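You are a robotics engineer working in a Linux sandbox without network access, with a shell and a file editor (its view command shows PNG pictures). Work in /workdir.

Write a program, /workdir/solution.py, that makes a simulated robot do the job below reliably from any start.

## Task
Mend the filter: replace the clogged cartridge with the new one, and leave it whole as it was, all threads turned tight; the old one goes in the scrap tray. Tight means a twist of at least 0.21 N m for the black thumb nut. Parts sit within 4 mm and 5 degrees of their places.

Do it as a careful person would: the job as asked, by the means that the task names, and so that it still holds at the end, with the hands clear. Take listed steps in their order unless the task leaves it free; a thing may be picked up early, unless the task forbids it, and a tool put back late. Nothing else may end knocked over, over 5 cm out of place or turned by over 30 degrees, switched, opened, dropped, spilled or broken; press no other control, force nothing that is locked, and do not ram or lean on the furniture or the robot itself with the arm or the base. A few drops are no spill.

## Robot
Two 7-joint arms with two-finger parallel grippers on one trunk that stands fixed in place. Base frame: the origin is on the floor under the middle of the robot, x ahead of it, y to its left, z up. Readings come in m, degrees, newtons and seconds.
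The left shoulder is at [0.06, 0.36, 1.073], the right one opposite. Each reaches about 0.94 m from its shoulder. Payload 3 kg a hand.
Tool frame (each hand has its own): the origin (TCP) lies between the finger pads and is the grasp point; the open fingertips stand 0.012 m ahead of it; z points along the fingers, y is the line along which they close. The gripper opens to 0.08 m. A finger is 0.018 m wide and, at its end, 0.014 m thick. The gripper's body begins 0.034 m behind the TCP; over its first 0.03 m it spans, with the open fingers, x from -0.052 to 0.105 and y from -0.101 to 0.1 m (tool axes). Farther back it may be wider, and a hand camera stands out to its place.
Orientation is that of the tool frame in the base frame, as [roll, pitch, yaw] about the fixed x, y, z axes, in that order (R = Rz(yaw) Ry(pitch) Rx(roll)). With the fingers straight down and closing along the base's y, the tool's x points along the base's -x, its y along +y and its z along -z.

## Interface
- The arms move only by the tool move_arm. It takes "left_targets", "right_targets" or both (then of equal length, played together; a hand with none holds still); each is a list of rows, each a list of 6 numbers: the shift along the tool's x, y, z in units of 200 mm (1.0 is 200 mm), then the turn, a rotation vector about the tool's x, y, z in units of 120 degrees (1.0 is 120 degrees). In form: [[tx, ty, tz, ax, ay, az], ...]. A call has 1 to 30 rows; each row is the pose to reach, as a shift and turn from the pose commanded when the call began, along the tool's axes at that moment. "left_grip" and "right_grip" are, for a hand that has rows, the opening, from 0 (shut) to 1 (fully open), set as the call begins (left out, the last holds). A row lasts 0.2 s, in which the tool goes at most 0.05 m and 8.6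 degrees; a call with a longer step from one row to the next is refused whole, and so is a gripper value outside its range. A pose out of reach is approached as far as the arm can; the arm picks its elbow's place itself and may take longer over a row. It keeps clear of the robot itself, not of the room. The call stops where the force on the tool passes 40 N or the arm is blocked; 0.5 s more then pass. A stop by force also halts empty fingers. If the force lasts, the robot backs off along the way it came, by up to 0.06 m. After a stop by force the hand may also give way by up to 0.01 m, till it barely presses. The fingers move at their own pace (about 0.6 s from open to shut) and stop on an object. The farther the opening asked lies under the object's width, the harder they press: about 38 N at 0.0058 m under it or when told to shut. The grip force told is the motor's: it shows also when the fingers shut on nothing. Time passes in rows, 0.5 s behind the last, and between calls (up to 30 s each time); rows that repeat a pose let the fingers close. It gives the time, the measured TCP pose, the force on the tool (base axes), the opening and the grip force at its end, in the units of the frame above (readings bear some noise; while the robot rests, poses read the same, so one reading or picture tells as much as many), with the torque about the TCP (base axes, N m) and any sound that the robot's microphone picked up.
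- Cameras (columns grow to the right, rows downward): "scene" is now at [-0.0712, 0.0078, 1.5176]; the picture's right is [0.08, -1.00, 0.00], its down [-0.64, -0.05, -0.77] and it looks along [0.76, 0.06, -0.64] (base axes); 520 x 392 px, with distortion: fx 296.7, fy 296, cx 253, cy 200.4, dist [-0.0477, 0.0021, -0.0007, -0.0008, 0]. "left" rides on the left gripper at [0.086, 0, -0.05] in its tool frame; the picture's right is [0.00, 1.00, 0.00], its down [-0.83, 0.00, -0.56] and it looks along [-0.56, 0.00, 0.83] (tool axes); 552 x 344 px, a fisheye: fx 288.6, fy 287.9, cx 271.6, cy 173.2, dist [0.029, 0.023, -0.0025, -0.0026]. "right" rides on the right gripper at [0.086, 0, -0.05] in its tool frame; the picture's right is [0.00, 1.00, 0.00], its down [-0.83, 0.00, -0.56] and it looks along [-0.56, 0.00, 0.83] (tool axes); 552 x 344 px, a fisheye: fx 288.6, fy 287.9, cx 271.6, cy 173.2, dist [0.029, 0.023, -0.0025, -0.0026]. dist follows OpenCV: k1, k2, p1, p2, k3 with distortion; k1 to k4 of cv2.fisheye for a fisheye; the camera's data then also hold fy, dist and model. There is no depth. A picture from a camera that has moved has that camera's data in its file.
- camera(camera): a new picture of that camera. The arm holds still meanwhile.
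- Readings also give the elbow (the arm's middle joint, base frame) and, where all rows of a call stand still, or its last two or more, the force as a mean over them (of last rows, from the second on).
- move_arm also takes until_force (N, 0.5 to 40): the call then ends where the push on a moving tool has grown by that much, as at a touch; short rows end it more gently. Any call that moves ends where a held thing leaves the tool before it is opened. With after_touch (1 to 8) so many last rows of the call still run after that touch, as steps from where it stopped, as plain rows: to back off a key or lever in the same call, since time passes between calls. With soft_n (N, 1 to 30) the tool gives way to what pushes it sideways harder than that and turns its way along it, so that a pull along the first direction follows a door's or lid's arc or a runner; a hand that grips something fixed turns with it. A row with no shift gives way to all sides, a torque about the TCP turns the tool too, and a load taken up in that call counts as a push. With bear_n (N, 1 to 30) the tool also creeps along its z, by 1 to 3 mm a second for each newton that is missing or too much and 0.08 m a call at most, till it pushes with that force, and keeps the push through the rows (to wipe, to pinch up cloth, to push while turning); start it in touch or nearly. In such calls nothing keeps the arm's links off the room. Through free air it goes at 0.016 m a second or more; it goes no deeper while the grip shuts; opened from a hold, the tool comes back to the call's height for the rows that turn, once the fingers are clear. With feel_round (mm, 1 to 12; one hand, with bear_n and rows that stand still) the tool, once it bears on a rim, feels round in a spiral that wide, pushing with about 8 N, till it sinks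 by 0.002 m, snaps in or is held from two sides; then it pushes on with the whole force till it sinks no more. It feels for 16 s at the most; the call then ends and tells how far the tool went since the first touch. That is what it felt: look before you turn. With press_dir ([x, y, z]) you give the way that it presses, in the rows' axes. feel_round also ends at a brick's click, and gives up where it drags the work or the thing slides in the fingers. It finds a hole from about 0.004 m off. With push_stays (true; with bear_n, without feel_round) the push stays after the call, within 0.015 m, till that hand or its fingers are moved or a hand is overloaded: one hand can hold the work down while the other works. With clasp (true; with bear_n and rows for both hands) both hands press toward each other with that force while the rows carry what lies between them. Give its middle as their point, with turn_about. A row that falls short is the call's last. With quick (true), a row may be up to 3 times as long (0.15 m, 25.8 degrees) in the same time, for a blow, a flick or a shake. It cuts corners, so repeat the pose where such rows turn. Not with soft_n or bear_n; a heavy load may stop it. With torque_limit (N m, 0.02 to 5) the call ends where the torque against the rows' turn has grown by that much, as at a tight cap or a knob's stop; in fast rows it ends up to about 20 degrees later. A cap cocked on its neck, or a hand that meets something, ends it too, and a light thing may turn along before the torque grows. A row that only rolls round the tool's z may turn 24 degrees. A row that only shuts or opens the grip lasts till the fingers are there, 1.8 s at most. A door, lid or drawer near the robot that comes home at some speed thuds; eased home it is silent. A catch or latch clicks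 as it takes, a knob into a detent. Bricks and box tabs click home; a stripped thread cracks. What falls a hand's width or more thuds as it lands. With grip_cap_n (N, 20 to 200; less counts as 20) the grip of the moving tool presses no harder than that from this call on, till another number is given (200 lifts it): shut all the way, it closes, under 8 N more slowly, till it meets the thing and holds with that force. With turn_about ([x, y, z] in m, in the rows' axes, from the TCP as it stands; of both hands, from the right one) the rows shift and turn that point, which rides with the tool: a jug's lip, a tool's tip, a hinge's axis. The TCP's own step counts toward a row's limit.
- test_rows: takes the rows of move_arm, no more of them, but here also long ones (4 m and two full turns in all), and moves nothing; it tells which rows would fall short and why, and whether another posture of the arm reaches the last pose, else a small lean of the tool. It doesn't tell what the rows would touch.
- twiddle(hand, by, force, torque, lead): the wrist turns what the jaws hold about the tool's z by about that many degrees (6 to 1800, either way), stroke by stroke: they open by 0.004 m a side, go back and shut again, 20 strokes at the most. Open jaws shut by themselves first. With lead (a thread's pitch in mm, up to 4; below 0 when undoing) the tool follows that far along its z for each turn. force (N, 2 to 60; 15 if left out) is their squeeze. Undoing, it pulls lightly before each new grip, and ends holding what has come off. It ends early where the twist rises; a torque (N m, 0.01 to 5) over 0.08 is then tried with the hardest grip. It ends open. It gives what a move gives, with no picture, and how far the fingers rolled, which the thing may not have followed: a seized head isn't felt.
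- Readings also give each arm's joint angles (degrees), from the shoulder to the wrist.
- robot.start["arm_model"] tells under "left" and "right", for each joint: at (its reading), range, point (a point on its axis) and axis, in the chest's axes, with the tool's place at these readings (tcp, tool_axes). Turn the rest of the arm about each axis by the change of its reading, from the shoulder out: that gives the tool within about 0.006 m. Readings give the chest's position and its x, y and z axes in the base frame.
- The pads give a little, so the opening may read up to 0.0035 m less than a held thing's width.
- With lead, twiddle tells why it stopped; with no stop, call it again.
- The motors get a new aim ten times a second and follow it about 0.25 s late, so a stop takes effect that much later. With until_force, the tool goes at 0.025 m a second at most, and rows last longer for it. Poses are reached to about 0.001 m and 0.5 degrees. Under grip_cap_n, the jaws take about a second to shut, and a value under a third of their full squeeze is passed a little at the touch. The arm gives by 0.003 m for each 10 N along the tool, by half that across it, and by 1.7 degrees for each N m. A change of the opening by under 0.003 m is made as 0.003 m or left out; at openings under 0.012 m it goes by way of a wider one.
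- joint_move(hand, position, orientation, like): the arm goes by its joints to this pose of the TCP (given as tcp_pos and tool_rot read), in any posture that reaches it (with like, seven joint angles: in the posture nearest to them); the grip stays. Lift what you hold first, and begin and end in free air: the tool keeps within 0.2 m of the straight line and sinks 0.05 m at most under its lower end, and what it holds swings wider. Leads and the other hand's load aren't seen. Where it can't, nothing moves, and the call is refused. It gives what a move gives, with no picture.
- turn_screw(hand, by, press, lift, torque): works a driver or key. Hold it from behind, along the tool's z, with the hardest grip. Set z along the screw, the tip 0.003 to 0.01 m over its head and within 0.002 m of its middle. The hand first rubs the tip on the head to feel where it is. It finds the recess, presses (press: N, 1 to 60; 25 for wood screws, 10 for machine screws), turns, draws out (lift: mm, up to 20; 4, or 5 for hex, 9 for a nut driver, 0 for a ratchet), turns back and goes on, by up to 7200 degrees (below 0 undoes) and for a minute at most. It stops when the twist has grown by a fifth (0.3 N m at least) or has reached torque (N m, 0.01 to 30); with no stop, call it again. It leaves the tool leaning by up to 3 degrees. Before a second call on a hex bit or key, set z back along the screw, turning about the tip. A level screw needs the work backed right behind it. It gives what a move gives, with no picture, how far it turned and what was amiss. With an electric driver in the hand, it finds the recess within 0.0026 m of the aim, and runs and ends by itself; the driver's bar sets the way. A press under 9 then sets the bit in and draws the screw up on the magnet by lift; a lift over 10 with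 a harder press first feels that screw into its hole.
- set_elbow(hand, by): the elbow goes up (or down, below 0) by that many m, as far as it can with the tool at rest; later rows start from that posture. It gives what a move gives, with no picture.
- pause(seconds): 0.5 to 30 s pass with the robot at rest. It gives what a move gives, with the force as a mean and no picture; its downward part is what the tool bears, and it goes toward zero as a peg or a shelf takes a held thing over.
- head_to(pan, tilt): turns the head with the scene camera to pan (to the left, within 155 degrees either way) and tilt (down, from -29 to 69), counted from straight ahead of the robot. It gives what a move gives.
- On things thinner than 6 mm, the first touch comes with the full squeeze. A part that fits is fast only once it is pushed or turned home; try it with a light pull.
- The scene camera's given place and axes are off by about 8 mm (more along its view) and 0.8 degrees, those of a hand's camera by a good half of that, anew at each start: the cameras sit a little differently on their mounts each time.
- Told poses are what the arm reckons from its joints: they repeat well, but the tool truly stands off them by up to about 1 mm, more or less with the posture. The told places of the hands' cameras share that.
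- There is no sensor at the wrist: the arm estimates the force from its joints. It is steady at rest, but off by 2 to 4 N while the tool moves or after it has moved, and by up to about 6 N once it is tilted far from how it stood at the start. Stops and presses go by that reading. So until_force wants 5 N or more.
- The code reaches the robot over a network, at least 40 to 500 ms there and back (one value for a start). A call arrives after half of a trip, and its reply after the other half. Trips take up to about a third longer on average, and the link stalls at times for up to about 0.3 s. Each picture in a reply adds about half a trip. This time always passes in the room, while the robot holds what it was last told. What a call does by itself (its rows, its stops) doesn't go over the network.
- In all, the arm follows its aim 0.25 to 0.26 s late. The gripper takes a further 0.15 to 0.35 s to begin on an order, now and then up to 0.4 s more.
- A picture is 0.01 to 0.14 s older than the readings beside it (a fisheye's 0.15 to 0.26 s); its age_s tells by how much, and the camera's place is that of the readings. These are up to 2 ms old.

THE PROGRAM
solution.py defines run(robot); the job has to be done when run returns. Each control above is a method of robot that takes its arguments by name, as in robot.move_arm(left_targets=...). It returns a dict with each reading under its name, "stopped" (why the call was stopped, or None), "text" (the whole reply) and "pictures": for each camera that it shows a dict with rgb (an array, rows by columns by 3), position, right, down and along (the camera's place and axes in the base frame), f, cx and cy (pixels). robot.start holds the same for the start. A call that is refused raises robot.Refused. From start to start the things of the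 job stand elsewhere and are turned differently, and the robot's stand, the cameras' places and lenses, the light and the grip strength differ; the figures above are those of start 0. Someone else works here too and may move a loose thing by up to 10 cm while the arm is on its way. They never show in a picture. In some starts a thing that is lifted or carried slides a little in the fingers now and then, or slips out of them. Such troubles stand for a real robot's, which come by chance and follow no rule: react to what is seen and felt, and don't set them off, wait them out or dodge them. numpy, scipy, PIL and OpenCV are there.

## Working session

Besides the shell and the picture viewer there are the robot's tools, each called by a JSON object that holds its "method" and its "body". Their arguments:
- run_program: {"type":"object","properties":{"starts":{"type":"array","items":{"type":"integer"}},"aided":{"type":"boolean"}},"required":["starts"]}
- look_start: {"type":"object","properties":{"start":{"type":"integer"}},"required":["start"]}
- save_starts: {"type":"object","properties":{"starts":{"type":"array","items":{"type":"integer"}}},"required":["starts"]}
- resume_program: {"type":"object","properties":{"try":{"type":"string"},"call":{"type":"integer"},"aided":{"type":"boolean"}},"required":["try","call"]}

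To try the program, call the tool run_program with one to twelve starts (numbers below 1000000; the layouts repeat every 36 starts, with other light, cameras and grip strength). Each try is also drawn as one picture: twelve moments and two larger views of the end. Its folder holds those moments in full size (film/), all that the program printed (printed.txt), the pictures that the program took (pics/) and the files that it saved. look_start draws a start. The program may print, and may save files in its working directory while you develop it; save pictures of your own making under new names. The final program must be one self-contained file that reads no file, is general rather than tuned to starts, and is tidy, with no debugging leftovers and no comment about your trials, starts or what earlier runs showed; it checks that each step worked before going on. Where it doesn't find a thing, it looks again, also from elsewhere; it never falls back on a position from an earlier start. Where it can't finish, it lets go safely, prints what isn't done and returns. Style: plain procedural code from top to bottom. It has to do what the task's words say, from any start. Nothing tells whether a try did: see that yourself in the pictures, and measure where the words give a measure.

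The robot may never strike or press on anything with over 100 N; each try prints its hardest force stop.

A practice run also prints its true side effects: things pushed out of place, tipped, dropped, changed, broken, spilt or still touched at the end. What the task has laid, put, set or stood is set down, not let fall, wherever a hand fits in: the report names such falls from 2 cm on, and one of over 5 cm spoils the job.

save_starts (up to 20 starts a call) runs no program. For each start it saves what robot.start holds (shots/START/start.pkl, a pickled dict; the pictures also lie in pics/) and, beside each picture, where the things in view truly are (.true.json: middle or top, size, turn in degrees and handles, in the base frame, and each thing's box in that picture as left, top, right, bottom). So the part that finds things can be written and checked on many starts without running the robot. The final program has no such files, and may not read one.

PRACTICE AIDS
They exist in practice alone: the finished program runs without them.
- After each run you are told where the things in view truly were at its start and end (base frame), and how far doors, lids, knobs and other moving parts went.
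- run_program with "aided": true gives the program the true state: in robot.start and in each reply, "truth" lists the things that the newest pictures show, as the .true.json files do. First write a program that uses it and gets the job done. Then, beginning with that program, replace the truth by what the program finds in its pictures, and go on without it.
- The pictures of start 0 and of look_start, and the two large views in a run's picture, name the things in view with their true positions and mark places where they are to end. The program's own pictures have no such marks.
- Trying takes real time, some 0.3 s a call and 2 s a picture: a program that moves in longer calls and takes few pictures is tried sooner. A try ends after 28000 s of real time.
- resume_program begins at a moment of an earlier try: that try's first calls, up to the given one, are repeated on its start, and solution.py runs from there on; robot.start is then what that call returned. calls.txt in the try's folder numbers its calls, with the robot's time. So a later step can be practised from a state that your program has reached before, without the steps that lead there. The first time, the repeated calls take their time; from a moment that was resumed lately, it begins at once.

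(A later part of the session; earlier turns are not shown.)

{"method": "run_program", "body": {"starts": [216,217,218,219,220,221,222,223,224,225,226,227]}}

```text
start 216: the program ran to its end; ended at 907 s after 296 calls; force stops 0; side effects: none; picture: runs/026_start216/film.png
truly, at the start (base frame, m): new cartridge middle [0.807, -0.16, 0.876], turned -47.0 degrees; black carbon block middle [0.754, -0.024, 0.946], turned -45.0 degrees; blue sealing disc middle [0.754, -0.024, 0.972], turned -45.0 degrees; clear filter housing middle [0.754, -0.024, 0.929], turned -45.0 degrees; black thumb nut middle [0.754, -0.024, 0.993], turned -45.0 degrees; clogged cartridge middle [0.754, -0.024, 0.9], turned -45.0 degrees; filter scrap top [0.627, 0.153, 0.854], turned -45.0 degrees; scrap tray middle [0.627, 0.153, 0.863], turned -45.0 degrees
truly, at the end (base frame, m): new cartridge middle [0.754, -0.024, 0.9], turned -30.0 degrees; black carbon block middle [0.754, -0.025, 0.946], turned -40.0 degrees; blue sealing disc middle [0.754, -0.024, 0.972], turned -44.0 degrees; clear filter housing middle [0.754, -0.024, 0.929], turned -45.0 degrees; black thumb nut middle [0.754, -0.024, 0.993], turned -141.0 degrees; clogged cartridge middle [0.625, 0.152, 0.88], turned -72.0 degrees; filter scrap top [0.627, 0.153, 0.854], turned -45.0 degrees; scrap tray middle [0.627, 0.153, 0.863], turned -45.0 degrees
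truly, parts that move: top beach drawer slides from 0 (shut) to 290 (open) mm: 0 at the start, 0 to 0 on the way, 0 at the end; second beach drawer slides from 0 (shut) to 290 (open) mm: 0 at the start, 0 to 0 on the way, 0 at the end; water bottle pump slides from 0 (shut) to 22 (open) mm: -0 at the start, -0 to -0 on the way, -0 at the end; top table linen drawer slides from 0 (shut) to 290 (open) mm: 0 at the start, 0 to 0 on the way, 0 at the end
The filter is mended.

start 217: the program ran to its end; ended at 919 s after 295 calls; force stops 0; side effects: none; picture: runs/026_start217/film.png
truly, at the start (base frame, m): new cartridge middle [0.774, -0.188, 0.876], turned -53.0 degrees; black carbon block middle [0.716, -0.05, 0.946], turned -90.0 degrees; blue sealing disc middle [0.716, -0.05, 0.972], turned -90.0 degrees; clear filter housing middle [0.716, -0.05, 0.929], turned -90.0 degrees; black thumb nut middle [0.716, -0.05, 0.993], turned -90.0 degrees; clogged cartridge middle [0.716, -0.05, 0.9], turned -90.0 degrees; filter scrap top [0.751, 0.165, 0.854], turned -90.0 degrees; scrap tray middle [0.751, 0.165, 0.863], turned -90.0 degrees; water filter base middle [0.716, -0.05, 0.925], turned -90.0 degrees; water bottle with pump middle [0.798, -0.52, 1.09], turned -90.0 degrees
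truly, at the end (base frame, m): new cartridge middle [0.716, -0.05, 0.9], turned -50.0 degrees; black carbon block middle [0.716, -0.051, 0.946], turned -91.0 degrees; blue sealing disc middle [0.717, -0.05, 0.972], turned -88.0 degrees; clear filter housing middle [0.715, -0.05, 0.929], turned -91.0 degrees; black thumb nut middle [0.716, -0.05, 0.993], turned -174.0 degrees; clogged cartridge middle [0.749, 0.166, 0.88], turned -67.0 degrees; filter scrap top [0.751, 0.165, 0.854], turned -90.0 degrees; water bottle with pump middle [0.798, -0.52, 1.09], turned -90.0 degrees; scrap tray middle [0.751, 0.165, 0.863], turned -90.0 degrees; water bottle pump middle [0.836, -0.52, 1.365], slid to -0.0 (shut 0.0, open 0.022)
truly, parts that move: water bottle pump slides from 0 (shut) to 22 (open) mm: -0 at the start, -0 to -0 on the way, -0 at the end; top beach drawer slides from 0 (shut) to 290 (open) mm: 0 at the start, 0 to 0 on the way, 0 at the end; top table linen drawer slides from 0 (shut) to 290 (open) mm: 0 at the start, 0 to 0 on the way, 0 at the end; second beach drawer slides from 0 (shut) to 290 (open) mm: 0 at the start, 0 to 0 on the way, 0 at the end
The filter is mended.

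start 218: the program ran to its end; ended at 903 s after 300 calls; force stops 0; side effects: none; picture: runs/026_start218/film.png
truly, at the start (base frame, m): new cartridge middle [0.665, -0.222, 0.876], turned -12.0 degrees; black carbon block middle [0.766, -0.05, 0.946], turned -90.0 degrees; blue sealing disc middle [0.766, -0.05, 0.972], turned -90.0 degrees; clear filter housing middle [0.766, -0.05, 0.929], turned -90.0 degrees; black thumb nut middle [0.766, -0.05, 0.993], turned -90.0 degrees; clogged cartridge middle [0.766, -0.05, 0.9], turned -90.0 degrees; filter scrap top [0.801, 0.165, 0.854], turned -90.0 degrees; water filter base middle [0.766, -0.05, 0.925], turned -90.0 degrees
truly, at the end (base frame, m): new cartridge middle [0.767, -0.05, 0.9], turned 0.0 degrees; black carbon block middle [0.766, -0.05, 0.946], turned -90.0 degrees; blue sealing disc middle [0.767, -0.05, 0.972], turned -90.0 degrees; clear filter housing middle [0.766, -0.05, 0.929], turned -90.0 degrees; black thumb nut middle [0.766, -0.05, 0.993], turned -160.0 degrees; clogged cartridge middle [0.8, 0.164, 0.88], turned -68.0 degrees; filter scrap top [0.801, 0.165, 0.854], turned -90.0 degrees; water bottle with pump middle [0.848, -0.52, 1.09], turned -90.0 degrees
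truly, parts that move: top beach drawer slides from 0 (shut) to 290 (open) mm: 0 at the start, 0 to 0 on the way, 0 at the end; second beach drawer slides from 0 (shut) to 290 (open) mm: 0 at the start, 0 to 0 on the way, 0 at the end; top table linen drawer slides from 0 (shut) to 290 (open) mm: 0 at the start, 0 to 0 on the way, 0 at the end; second table linen drawer slides from 0 (shut) to 290 (open) mm: 0 at the start, 0 to 0 on the way, 0 at the end
The filter is mended.

start 219: the program ran to its end; ended at 897 s after 289 calls; force stops 0; side effects: none; picture: runs/026_start219/film.png
truly, at the start (base frame, m): new cartridge middle [0.74, -0.146, 0.876], turned -131.0 degrees; black carbon block middle [0.716, 0.0, 0.946], turned -90.0 degrees; blue sealing disc middle [0.716, 0.0, 0.972], turned -90.0 degrees; clear filter housing middle [0.716, 0.0, 0.929], turned -90.0 degrees; black thumb nut middle [0.716, 0.0, 0.993], turned -90.0 degrees; clogged cartridge middle [0.716, 0.0, 0.9], turned -90.0 degrees; filter scrap top [0.751, 0.215, 0.854], turned -90.0 degrees; scrap tray middle [0.751, 0.215, 0.863], turned -90.0 degrees; water bottle with pump middle [0.798, -0.47, 1.09], turned -90.0 degrees; water filter base middle [0.716, 0.0, 0.925], turned -90.0 degrees; water bottle pump middle [0.836, -0.47, 1.365], slid to -0.0 (shut 0.0, open 0.022)
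truly, at the end (base frame, m): new cartridge middle [0.717, 0.0, 0.9], turned -132.0 degrees; black carbon block middle [0.717, 0.0, 0.946], turned -90.0 degrees; blue sealing disc middle [0.717, 0.0, 0.972], turned -89.0 degrees; clear filter housing middle [0.717, 0.0, 0.929], turned -95.0 degrees; black thumb nut middle [0.716, 0.0, 0.993], turned 158.0 degrees; clogged cartridge middle [0.751, 0.214, 0.88], turned -67.0 degrees; filter scrap top [0.751, 0.215, 0.854], turned -90.0 degrees; water bottle with pump middle [0.798, -0.47, 1.09], turned -90.0 degrees; scrap tray middle [0.751, 0.215, 0.863], turned -90.0 degrees; water bottle pump middle [0.836, -0.47, 1.365], slid to -0.0 (shut 0.0, open 0.022)
truly, parts that move: water bottle pump slides from 0 (shut) to 22 (open) mm: -0 at the start, -0 to -0 on the way, -0 at the end; top beach drawer slides from 0 (shut) to 290 (open) mm: 0 at the start, 0 to 0 on the way, 0 at the end; second beach drawer slides from 0 (shut) to 290 (open) mm: 0 at the start, 0 to 0 on the way, 0 at the end; top table linen drawer slides from 0 (shut) to 290 (open) mm: 0 at the start, 0 to 0 on the way, 0 at the end
The filter is mended.

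start 220: the program ran to its end; ended at 893 s after 295 calls; force stops 0; side effects: none; picture: runs/026_start220/film.png
truly, at the start (base frame, m): new cartridge middle [0.639, -0.256, 0.876], turned 155.0 degrees; black carbon block middle [0.716, -0.05, 0.946], turned -90.0 degrees; blue sealing disc middle [0.716, -0.05, 0.972], turned -90.0 degrees; clear filter housing middle [0.716, -0.05, 0.929], turned -90.0 degrees; black thumb nut middle [0.716, -0.05, 0.993], turned -90.0 degrees; clogged cartridge middle [0.716, -0.05, 0.9], turned -90.0 degrees; filter scrap top [0.751, 0.165, 0.854], turned -90.0 degrees; water bottle with pump middle [0.798, -0.52, 1.09], turned -90.0 degrees; scrap tray middle [0.751, 0.165, 0.863], turned -90.0 degrees; water filter base middle [0.716, -0.05, 0.925], turned -90.0 degrees
truly, at the end (base frame, m): new cartridge middle [0.717, -0.05, 0.9], turned 170.0 degrees; black carbon block middle [0.717, -0.051, 0.946], turned -89.0 degrees; blue sealing disc middle [0.716, -0.05, 0.972], turned -83.0 degrees; clear filter housing middle [0.717, -0.05, 0.929], turned -90.0 degrees; black thumb nut middle [0.716, -0.05, 0.993], turned -158.0 degrees; clogged cartridge middle [0.751, 0.166, 0.88], turned -74.0 degrees; filter scrap top [0.751, 0.165, 0.854], turned -90.0 degrees; water bottle with pump middle [0.798, -0.52, 1.09], turned -90.0 degrees; scrap tray middle [0.751, 0.165, 0.863], turned -90.0 degrees; water bottle pump middle [0.836, -0.52, 1.365], slid to -0.0 (shut 0.0, open 0.022)
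truly, parts that move: top beach drawer slides from 0 (shut) to 290 (open) mm: 0 at the start, 0 to 0 on the way, 0 at the end; top table linen drawer slides from 0 (shut) to 290 (open) mm: 0 at the start, 0 to 0 on the way, 0 at the end; second beach drawer slides from 0 (shut) to 290 (open) mm: 0 at the start, 0 to 0 on the way, 0 at the end; water bottle pump slides from 0 (shut) to 22 (open) mm: -0 at the start, -0 to -0 on the way, -0 at the end
The filter is mended.

start 221: the program ran to its end; ended at 861 s after 290 calls; force stops 0; side effects: none; picture: runs/026_start221/film.png
truly, at the start (base frame, m): new cartridge middle [0.72, -0.171, 0.876], turned -47.0 degrees; black carbon block middle [0.716, 0.05, 0.946], turned -90.0 degrees; blue sealing disc middle [0.716, 0.05, 0.972], turned -90.0 degrees; clear filter housing middle [0.716, 0.05, 0.929], turned -90.0 degrees; black thumb nut middle [0.716, 0.05, 0.993], turned -90.0 degrees; clogged cartridge middle [0.716, 0.05, 0.9], turned -90.0 degrees; filter scrap top [0.751, 0.265, 0.854], turned -90.0 degrees; water bottle with pump middle [0.798, -0.42, 1.09], turned -90.0 degrees; water filter base middle [0.716, 0.05, 0.925], turned -90.0 degrees
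truly, at the end (base frame, m): new cartridge middle [0.715, 0.051, 0.9], turned -31.0 degrees; black carbon block middle [0.716, 0.05, 0.946], turned -89.0 degrees; blue sealing disc middle [0.716, 0.05, 0.972], turned -90.0 degrees; clear filter housing middle [0.716, 0.05, 0.929], turned -89.0 degrees; black thumb nut middle [0.716, 0.05, 0.993], turned 14.0 degrees; clogged cartridge middle [0.749, 0.265, 0.88], turned -72.0 degrees; filter scrap top [0.751, 0.265, 0.854], turned -90.0 degrees; water bottle with pump middle [0.798, -0.42, 1.09], turned -90.0 degrees; scrap tray middle [0.751, 0.265, 0.863], turned -90.0 degrees; water bottle pump middle [0.836, -0.42, 1.365], slid to -0.0 (shut 0.0, open 0.022)
truly, parts that move: top beach drawer slides from 0 (shut) to 290 (open) mm: 0 at the start, 0 to 0 on the way, 0 at the end; top table linen drawer slides from 0 (shut) to 290 (open) mm: 0 at the start, 0 to 0 on the way, 0 at the end; second beach drawer slides from 0 (shut) to 290 (open) mm: 0 at the start, 0 to 0 on the way, 0 at the end; second table linen drawer slides from 0 (shut) to 290 (open) mm: 0 at the start, 0 to 0 on the way, 0 at the end; water bottle pump slides from 0 (shut) to 22 (open) mm: -0 at the start, -0 to -0 on the way, -0 at the end
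The filter is mended.

start 222: the program ran to its end; ended at 982 s after 304 calls; force stops 0; side effects: none; picture: runs/026_start222/film.png
truly, at the start (base frame, m): new cartridge middle [0.688, -0.082, 0.876], turned -48.0 degrees; black carbon block middle [0.766, 0.05, 0.946], turned -90.0 degrees; blue sealing disc middle [0.766, 0.05, 0.972], turned -90.0 degrees; clear filter housing middle [0.766, 0.05, 0.929], turned -90.0 degrees; black thumb nut middle [0.766, 0.05, 0.993], turned -90.0 degrees; clogged cartridge middle [0.766, 0.05, 0.9], turned -90.0 degrees; filter scrap top [0.801, 0.265, 0.854], turned -90.0 degrees; water filter base middle [0.766, 0.05, 0.925], turned -90.0 degrees; water bottle with pump middle [0.848, -0.42, 1.09], turned -90.0 degrees; scrap tray middle [0.801, 0.265, 0.863], turned -90.0 degrees
truly, at the end (base frame, m): new cartridge middle [0.767, 0.05, 0.9], turned -42.0 degrees; black carbon block middle [0.767, 0.05, 0.946], turned -91.0 degrees; blue sealing disc middle [0.767, 0.05, 0.972], turned -91.0 degrees; clear filter housing middle [0.767, 0.05, 0.929], turned -90.0 degrees; black thumb nut middle [0.766, 0.05, 0.993], turned -65.0 degrees; clogged cartridge middle [0.798, 0.263, 0.88], turned -73.0 degrees; filter scrap top [0.801, 0.265, 0.854], turned -90.0 degrees; water bottle with pump middle [0.848, -0.42, 1.09], turned -90.0 degrees; scrap tray middle [0.801, 0.265, 0.863], turned -90.0 degrees; water bottle pump middle [0.886, -0.42, 1.365], slid to -0.0 (shut 0.0, open 0.022)
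truly, parts that move: top beach drawer slides from 0 (shut) to 290 (open) mm: 0 at the start, 0 to 0 on the way, 0 at the end; second beach drawer slides from 0 (shut) to 290 (open) mm: 0 at the start, 0 to 0 on the way, 0 at the end; top table linen drawer slides from 0 (shut) to 290 (open) mm: 0 at the start, 0 to 0 on the way, 0 at the end; water bottle pump slides from 0 (shut) to 22 (open) mm: -0 at the start, -0 to -0 on the way, -0 at the end
The filter is mended.

start 223: the program ran to its end; ended at 924 s after 290 calls; force stops 0; side effects: none; picture: runs/026_start223/film.png
truly, at the start (base frame, m): new cartridge middle [0.658, -0.199, 0.876], turned -129.0 degrees; black carbon block middle [0.716, -0.05, 0.946], turned -90.0 degrees; clear filter housing middle [0.716, -0.05, 0.929], turned -90.0 degrees; black thumb nut middle [0.716, -0.05, 0.993], turned -90.0 degrees; clogged cartridge middle [0.716, -0.05, 0.9], turned -90.0 degrees; filter scrap top [0.751, 0.165, 0.854], turned -90.0 degrees; water bottle with pump middle [0.798, -0.52, 1.09], turned -90.0 degrees; scrap tray middle [0.751, 0.165, 0.863], turned -90.0 degrees; water filter base middle [0.716, -0.05, 0.925], turned -90.0 degrees
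truly, at the end (base frame, m): new cartridge middle [0.716, -0.05, 0.9], turned -125.0 degrees; black carbon block middle [0.717, -0.05, 0.946], turned -91.0 degrees; blue sealing disc middle [0.717, -0.05, 0.972], turned -89.0 degrees; clear filter housing middle [0.716, -0.05, 0.929], turned -88.0 degrees; black thumb nut middle [0.716, -0.05, 0.993], turned -152.0 degrees; clogged cartridge middle [0.75, 0.164, 0.88], turned -67.0 degrees; filter scrap top [0.751, 0.165, 0.854], turned -90.0 degrees; water bottle with pump middle [0.798, -0.52, 1.09], turned -90.0 degrees; scrap tray middle [0.751, 0.165, 0.863], turned -90.0 degrees; water bottle pump middle [0.836, -0.52, 1.365], slid to -0.0 (shut 0.0, open 0.022)
truly, parts that move: top beach drawer slides from 0 (shut) to 290 (open) mm: 0 at the start, 0 to 0 on the way, 0 at the end; second beach drawer slides from 0 (shut) to 290 (open) mm: 0 at the start, 0 to 0 on the way, 0 at the end; top table linen drawer slides from 0 (shut) to 290 (open) mm: 0 at the start, 0 to 0 on the way, 0 at the end; water bottle pump slides from 0 (shut) to 22 (open) mm: -0 at the start, -0 to -0 on the way, -0 at the end
The filter is mended.

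start 224: the program ran to its end; ended at 894 s after 291 calls; force stops 0; side effects: none; picture: runs/026_start224/film.png
truly, at the start (base frame, m): new cartridge middle [0.66, -0.197, 0.876], turned 24.0 degrees; black carbon block middle [0.716, -0.05, 0.946], turned -90.0 degrees; blue sealing disc middle [0.716, -0.05, 0.972], turned -90.0 degrees; clear filter housing middle [0.716, -0.05, 0.929], turned -90.0 degrees; black thumb nut middle [0.716, -0.05, 0.993], turned -90.0 degrees; clogged cartridge middle [0.716, -0.05, 0.9], turned -90.0 degrees; filter scrap top [0.751, 0.165, 0.854], turned -90.0 degrees; water filter base middle [0.716, -0.05, 0.925], turned -90.0 degrees
truly, at the end (base frame, m): new cartridge middle [0.716, -0.05, 0.9], turned 28.0 degrees; black carbon block middle [0.716, -0.05, 0.946], turned -90.0 degrees; blue sealing disc middle [0.716, -0.051, 0.972], turned -77.0 degrees; clear filter housing middle [0.717, -0.05, 0.929], turned -90.0 degrees; black thumb nut middle [0.716, -0.05, 0.993], turned -157.0 degrees; clogged cartridge middle [0.748, 0.167, 0.88], turned -67.0 degrees; filter scrap top [0.751, 0.165, 0.854], turned -90.0 degrees; water bottle with pump middle [0.798, -0.52, 1.09], turned -90.0 degrees; scrap tray middle [0.751, 0.165, 0.863], turned -90.0 degrees; water bottle pump middle [0.836, -0.52, 1.365], slid to -0.0 (shut 0.0, open 0.022)
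truly, parts that move: water bottle pump slides from 0 (shut) to 22 (open) mm: -0 at the start, -0 to -0 on the way, -0 at the end; top beach drawer slides from 0 (shut) to 290 (open) mm: 0 at the start, 0 to 0 on the way, 0 at the end; second beach drawer slides from 0 (shut) to 290 (open) mm: 0 at the start, 0 to 0 on the way, 0 at the end; top table linen drawer slides from 0 (shut) to 290 (open) mm: 0 at the start, 0 to 0 on the way, 0 at the end
The filter is mended.

start 225: the program ran to its end; ended at 889 s after 293 calls; force stops 0; side effects: none; picture: runs/026_start225/film.png
truly, at the start (base frame, m): new cartridge middle [0.672, -0.042, 0.876], turned 98.0 degrees; black carbon block middle [0.766, 0.1, 0.946], turned -90.0 degrees; blue sealing disc middle [0.766, 0.1, 0.972], turned -90.0 degrees; clear filter housing middle [0.766, 0.1, 0.929], turned -90.0 degrees; black thumb nut middle [0.766, 0.1, 0.993], turned -90.0 degrees; clogged cartridge middle [0.766, 0.1, 0.9], turned -90.0 degrees; filter scrap top [0.801, 0.315, 0.854], turned -90.0 degrees; scrap tray middle [0.801, 0.315, 0.863], turned -90.0 degrees
truly, at the end (base frame, m): new cartridge middle [0.766, 0.101, 0.9], turned 104.0 degrees; black carbon block middle [0.767, 0.1, 0.946], turned -91.0 degrees; blue sealing disc middle [0.767, 0.1, 0.972], turned -91.0 degrees; clear filter housing middle [0.766, 0.1, 0.929], turned -90.0 degrees; black thumb nut middle [0.766, 0.1, 0.993], turned 36.0 degrees; clogged cartridge middle [0.8, 0.315, 0.88], turned -80.0 degrees; filter scrap top [0.801, 0.315, 0.854], turned -90.0 degrees; water bottle with pump middle [0.848, -0.37, 1.09], turned -90.0 degrees; scrap tray middle [0.801, 0.315, 0.863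], turned -90.0 degrees
truly, parts that move: top beach drawer slides from 0 (shut) to 290 (open) mm: 0 at the start, 0 to 0 on the way, 0 at the end; second beach drawer slides from 0 (shut) to 290 (open) mm: 0 at the start, 0 to 0 on the way, 0 at the end; top table linen drawer slides from 0 (shut) to 290 (open) mm: 0 at the start, 0 to 0 on the way, 0 at the end
The filter is mended.

start 226: the program ran to its end; ended at 913 s after 311 calls; force stops 0; side effects: none; picture: runs/026_start226/film.png
truly, at the start (base frame, m): new cartridge middle [0.76, -0.213, 0.876], turned -60.0 degrees; black carbon block middle [0.716, -0.05, 0.946], turned -90.0 degrees; blue sealing disc middle [0.716, -0.05, 0.972], turned -90.0 degrees; clear filter housing middle [0.716, -0.05, 0.929], turned -90.0 degrees; black thumb nut middle [0.716, -0.05, 0.993], turned -90.0 degrees; clogged cartridge middle [0.716, -0.05, 0.9], turned -90.0 degrees; filter scrap top [0.751, 0.165, 0.854], turned -90.0 degrees; water bottle with pump middle [0.798, -0.52, 1.09], turned -90.0 degrees; water filter base middle [0.716, -0.05, 0.925], turned -90.0 degrees; scrap tray middle [0.751, 0.165, 0.863], turned -90.0 degrees
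truly, at the end (base frame, m): new cartridge middle [0.715, -0.05, 0.9], turned -35.0 degrees; black carbon block middle [0.716, -0.049, 0.946], turned 172.0 degrees; blue sealing disc middle [0.716, -0.05, 0.972], turned -79.0 degrees; clear filter housing middle [0.716, -0.051, 0.929], turned -90.0 degrees; black thumb nut middle [0.716, -0.05, 0.993], turned -97.0 degrees; clogged cartridge middle [0.749, 0.164, 0.88], turned -92.0 degrees; filter scrap top [0.751, 0.165, 0.854], turned -90.0 degrees; water bottle with pump middle [0.798, -0.52, 1.09], turned -90.0 degrees; scrap tray middle [0.751, 0.165, 0.863], turned -90.0 degrees; water bottle pump middle [0.836, -0.52, 1.365], slid to -0.0 (shut 0.0, open 0.022)
truly, parts that move: top beach drawer slides from 0 (shut) to 290 (open) mm: 0 at the start, 0 to 0 on the way, 0 at the end; top table linen drawer slides from 0 (shut) to 290 (open) mm: 0 at the start, 0 to 0 on the way, 0 at the end; second beach drawer slides from 0 (shut) to 290 (open) mm: 0 at the start, 0 to 0 on the way, 0 at the end; water bottle pump slides from 0 (shut) to 22 (open) mm: -0 at the start, -0 to -0 on the way, -0 at the end
The filter is mended.

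start 227: the program ran to its end; ended at 1028 s after 341 calls; force stops 0; side effects: none; picture: runs/026_start227/film.png
truly, at the start (base frame, m): new cartridge middle [0.665, -0.085, 0.876], turned 138.0 degrees; black carbon block middle [0.716, 0.1, 0.946], turned -90.0 degrees; blue sealing disc middle [0.716, 0.1, 0.972], turned -90.0 degrees; clear filter housing middle [0.716, 0.1, 0.929], turned -90.0 degrees; black thumb nut middle [0.716, 0.1, 0.993], turned -90.0 degrees; clogged cartridge middle [0.716, 0.1, 0.9], turned -90.0 degrees; filter scrap top [0.751, 0.315, 0.854], turned -90.0 degrees; water bottle with pump middle [0.798, -0.37, 1.09], turned -90.0 degrees
truly, at the end (base frame, m): new cartridge middle [0.716, 0.101, 0.9], turned 148.0 degrees; black carbon block middle [0.717, 0.1, 0.946], turned -89.0 degrees; blue sealing disc middle [0.716, 0.1, 0.972], turned -95.0 degrees; clear filter housing middle [0.717, 0.1, 0.929], turned -82.0 degrees; black thumb nut middle [0.716, 0.1, 0.993], turned 22.0 degrees; clogged cartridge middle [0.751, 0.314, 0.88], turned -76.0 degrees; filter scrap top [0.751, 0.315, 0.854], turned -90.0 degrees; water bottle with pump middle [0.798, -0.37, 1.09], turned -90.0 degrees; scrap tray middle [0.751, 0.315, 0.863], turned -90.0 degrees; water bottle pump middle [0.836, -0.37, 1.365], slid to -0.0 (shut 0.0, open 0.022)
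truly, parts that move: top beach drawer slides from 0 (shut) to 290 (open) mm: 0 at the start, 0 to 0 on the way, 0 at the end; second beach drawer slides from 0 (shut) to 290 (open) mm: 0 at the start, 0 to 0 on the way, 0 at the end; top table linen drawer slides from 0 (shut) to 290 (open) mm: 0 at the start, 0 to 0 on the way, 0 at the end; water bottle pump slides from 0 (shut) to 22 (open) mm: -0 at the start, -0 to -0 on the way, -0 at the end
The housing slipped out of the fingers.
The filter is mended.
```

```bash
cd /workdir; tail -22 runs/026_start227/calls.txt | cut -c1-200; cat runs/026_start227/printed.txt; grep -n -i "left the\|thud" runs/026_start227/calls.txt | cut -c1-260
```

```text
320 790.0 s move_arm
321 791.0 s move_arm
322 792.0 s move_arm
323 793.3 s pause
324 793.6 s camera
325 848.2 s twiddle
326 901.4 s twiddle
327 954.3 s twiddle
328 967.7 s twiddle
329 981.1 s twiddle
330 994.6 s twiddle
331 1007.7 s twiddle
332 1009.1 s move_arm
333 1010.5 s move_arm
334 1016.0 s move_arm
335 1019.0 s joint_move
336 1021.8 s move_arm
337 1023.1 s pause
338 1023.4 s camera
339 1025.0 s pause
340 1025.4 s camera
341 1028.2 s move_arm
The housing slipped out of the fingers.
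The filter is mended.
```

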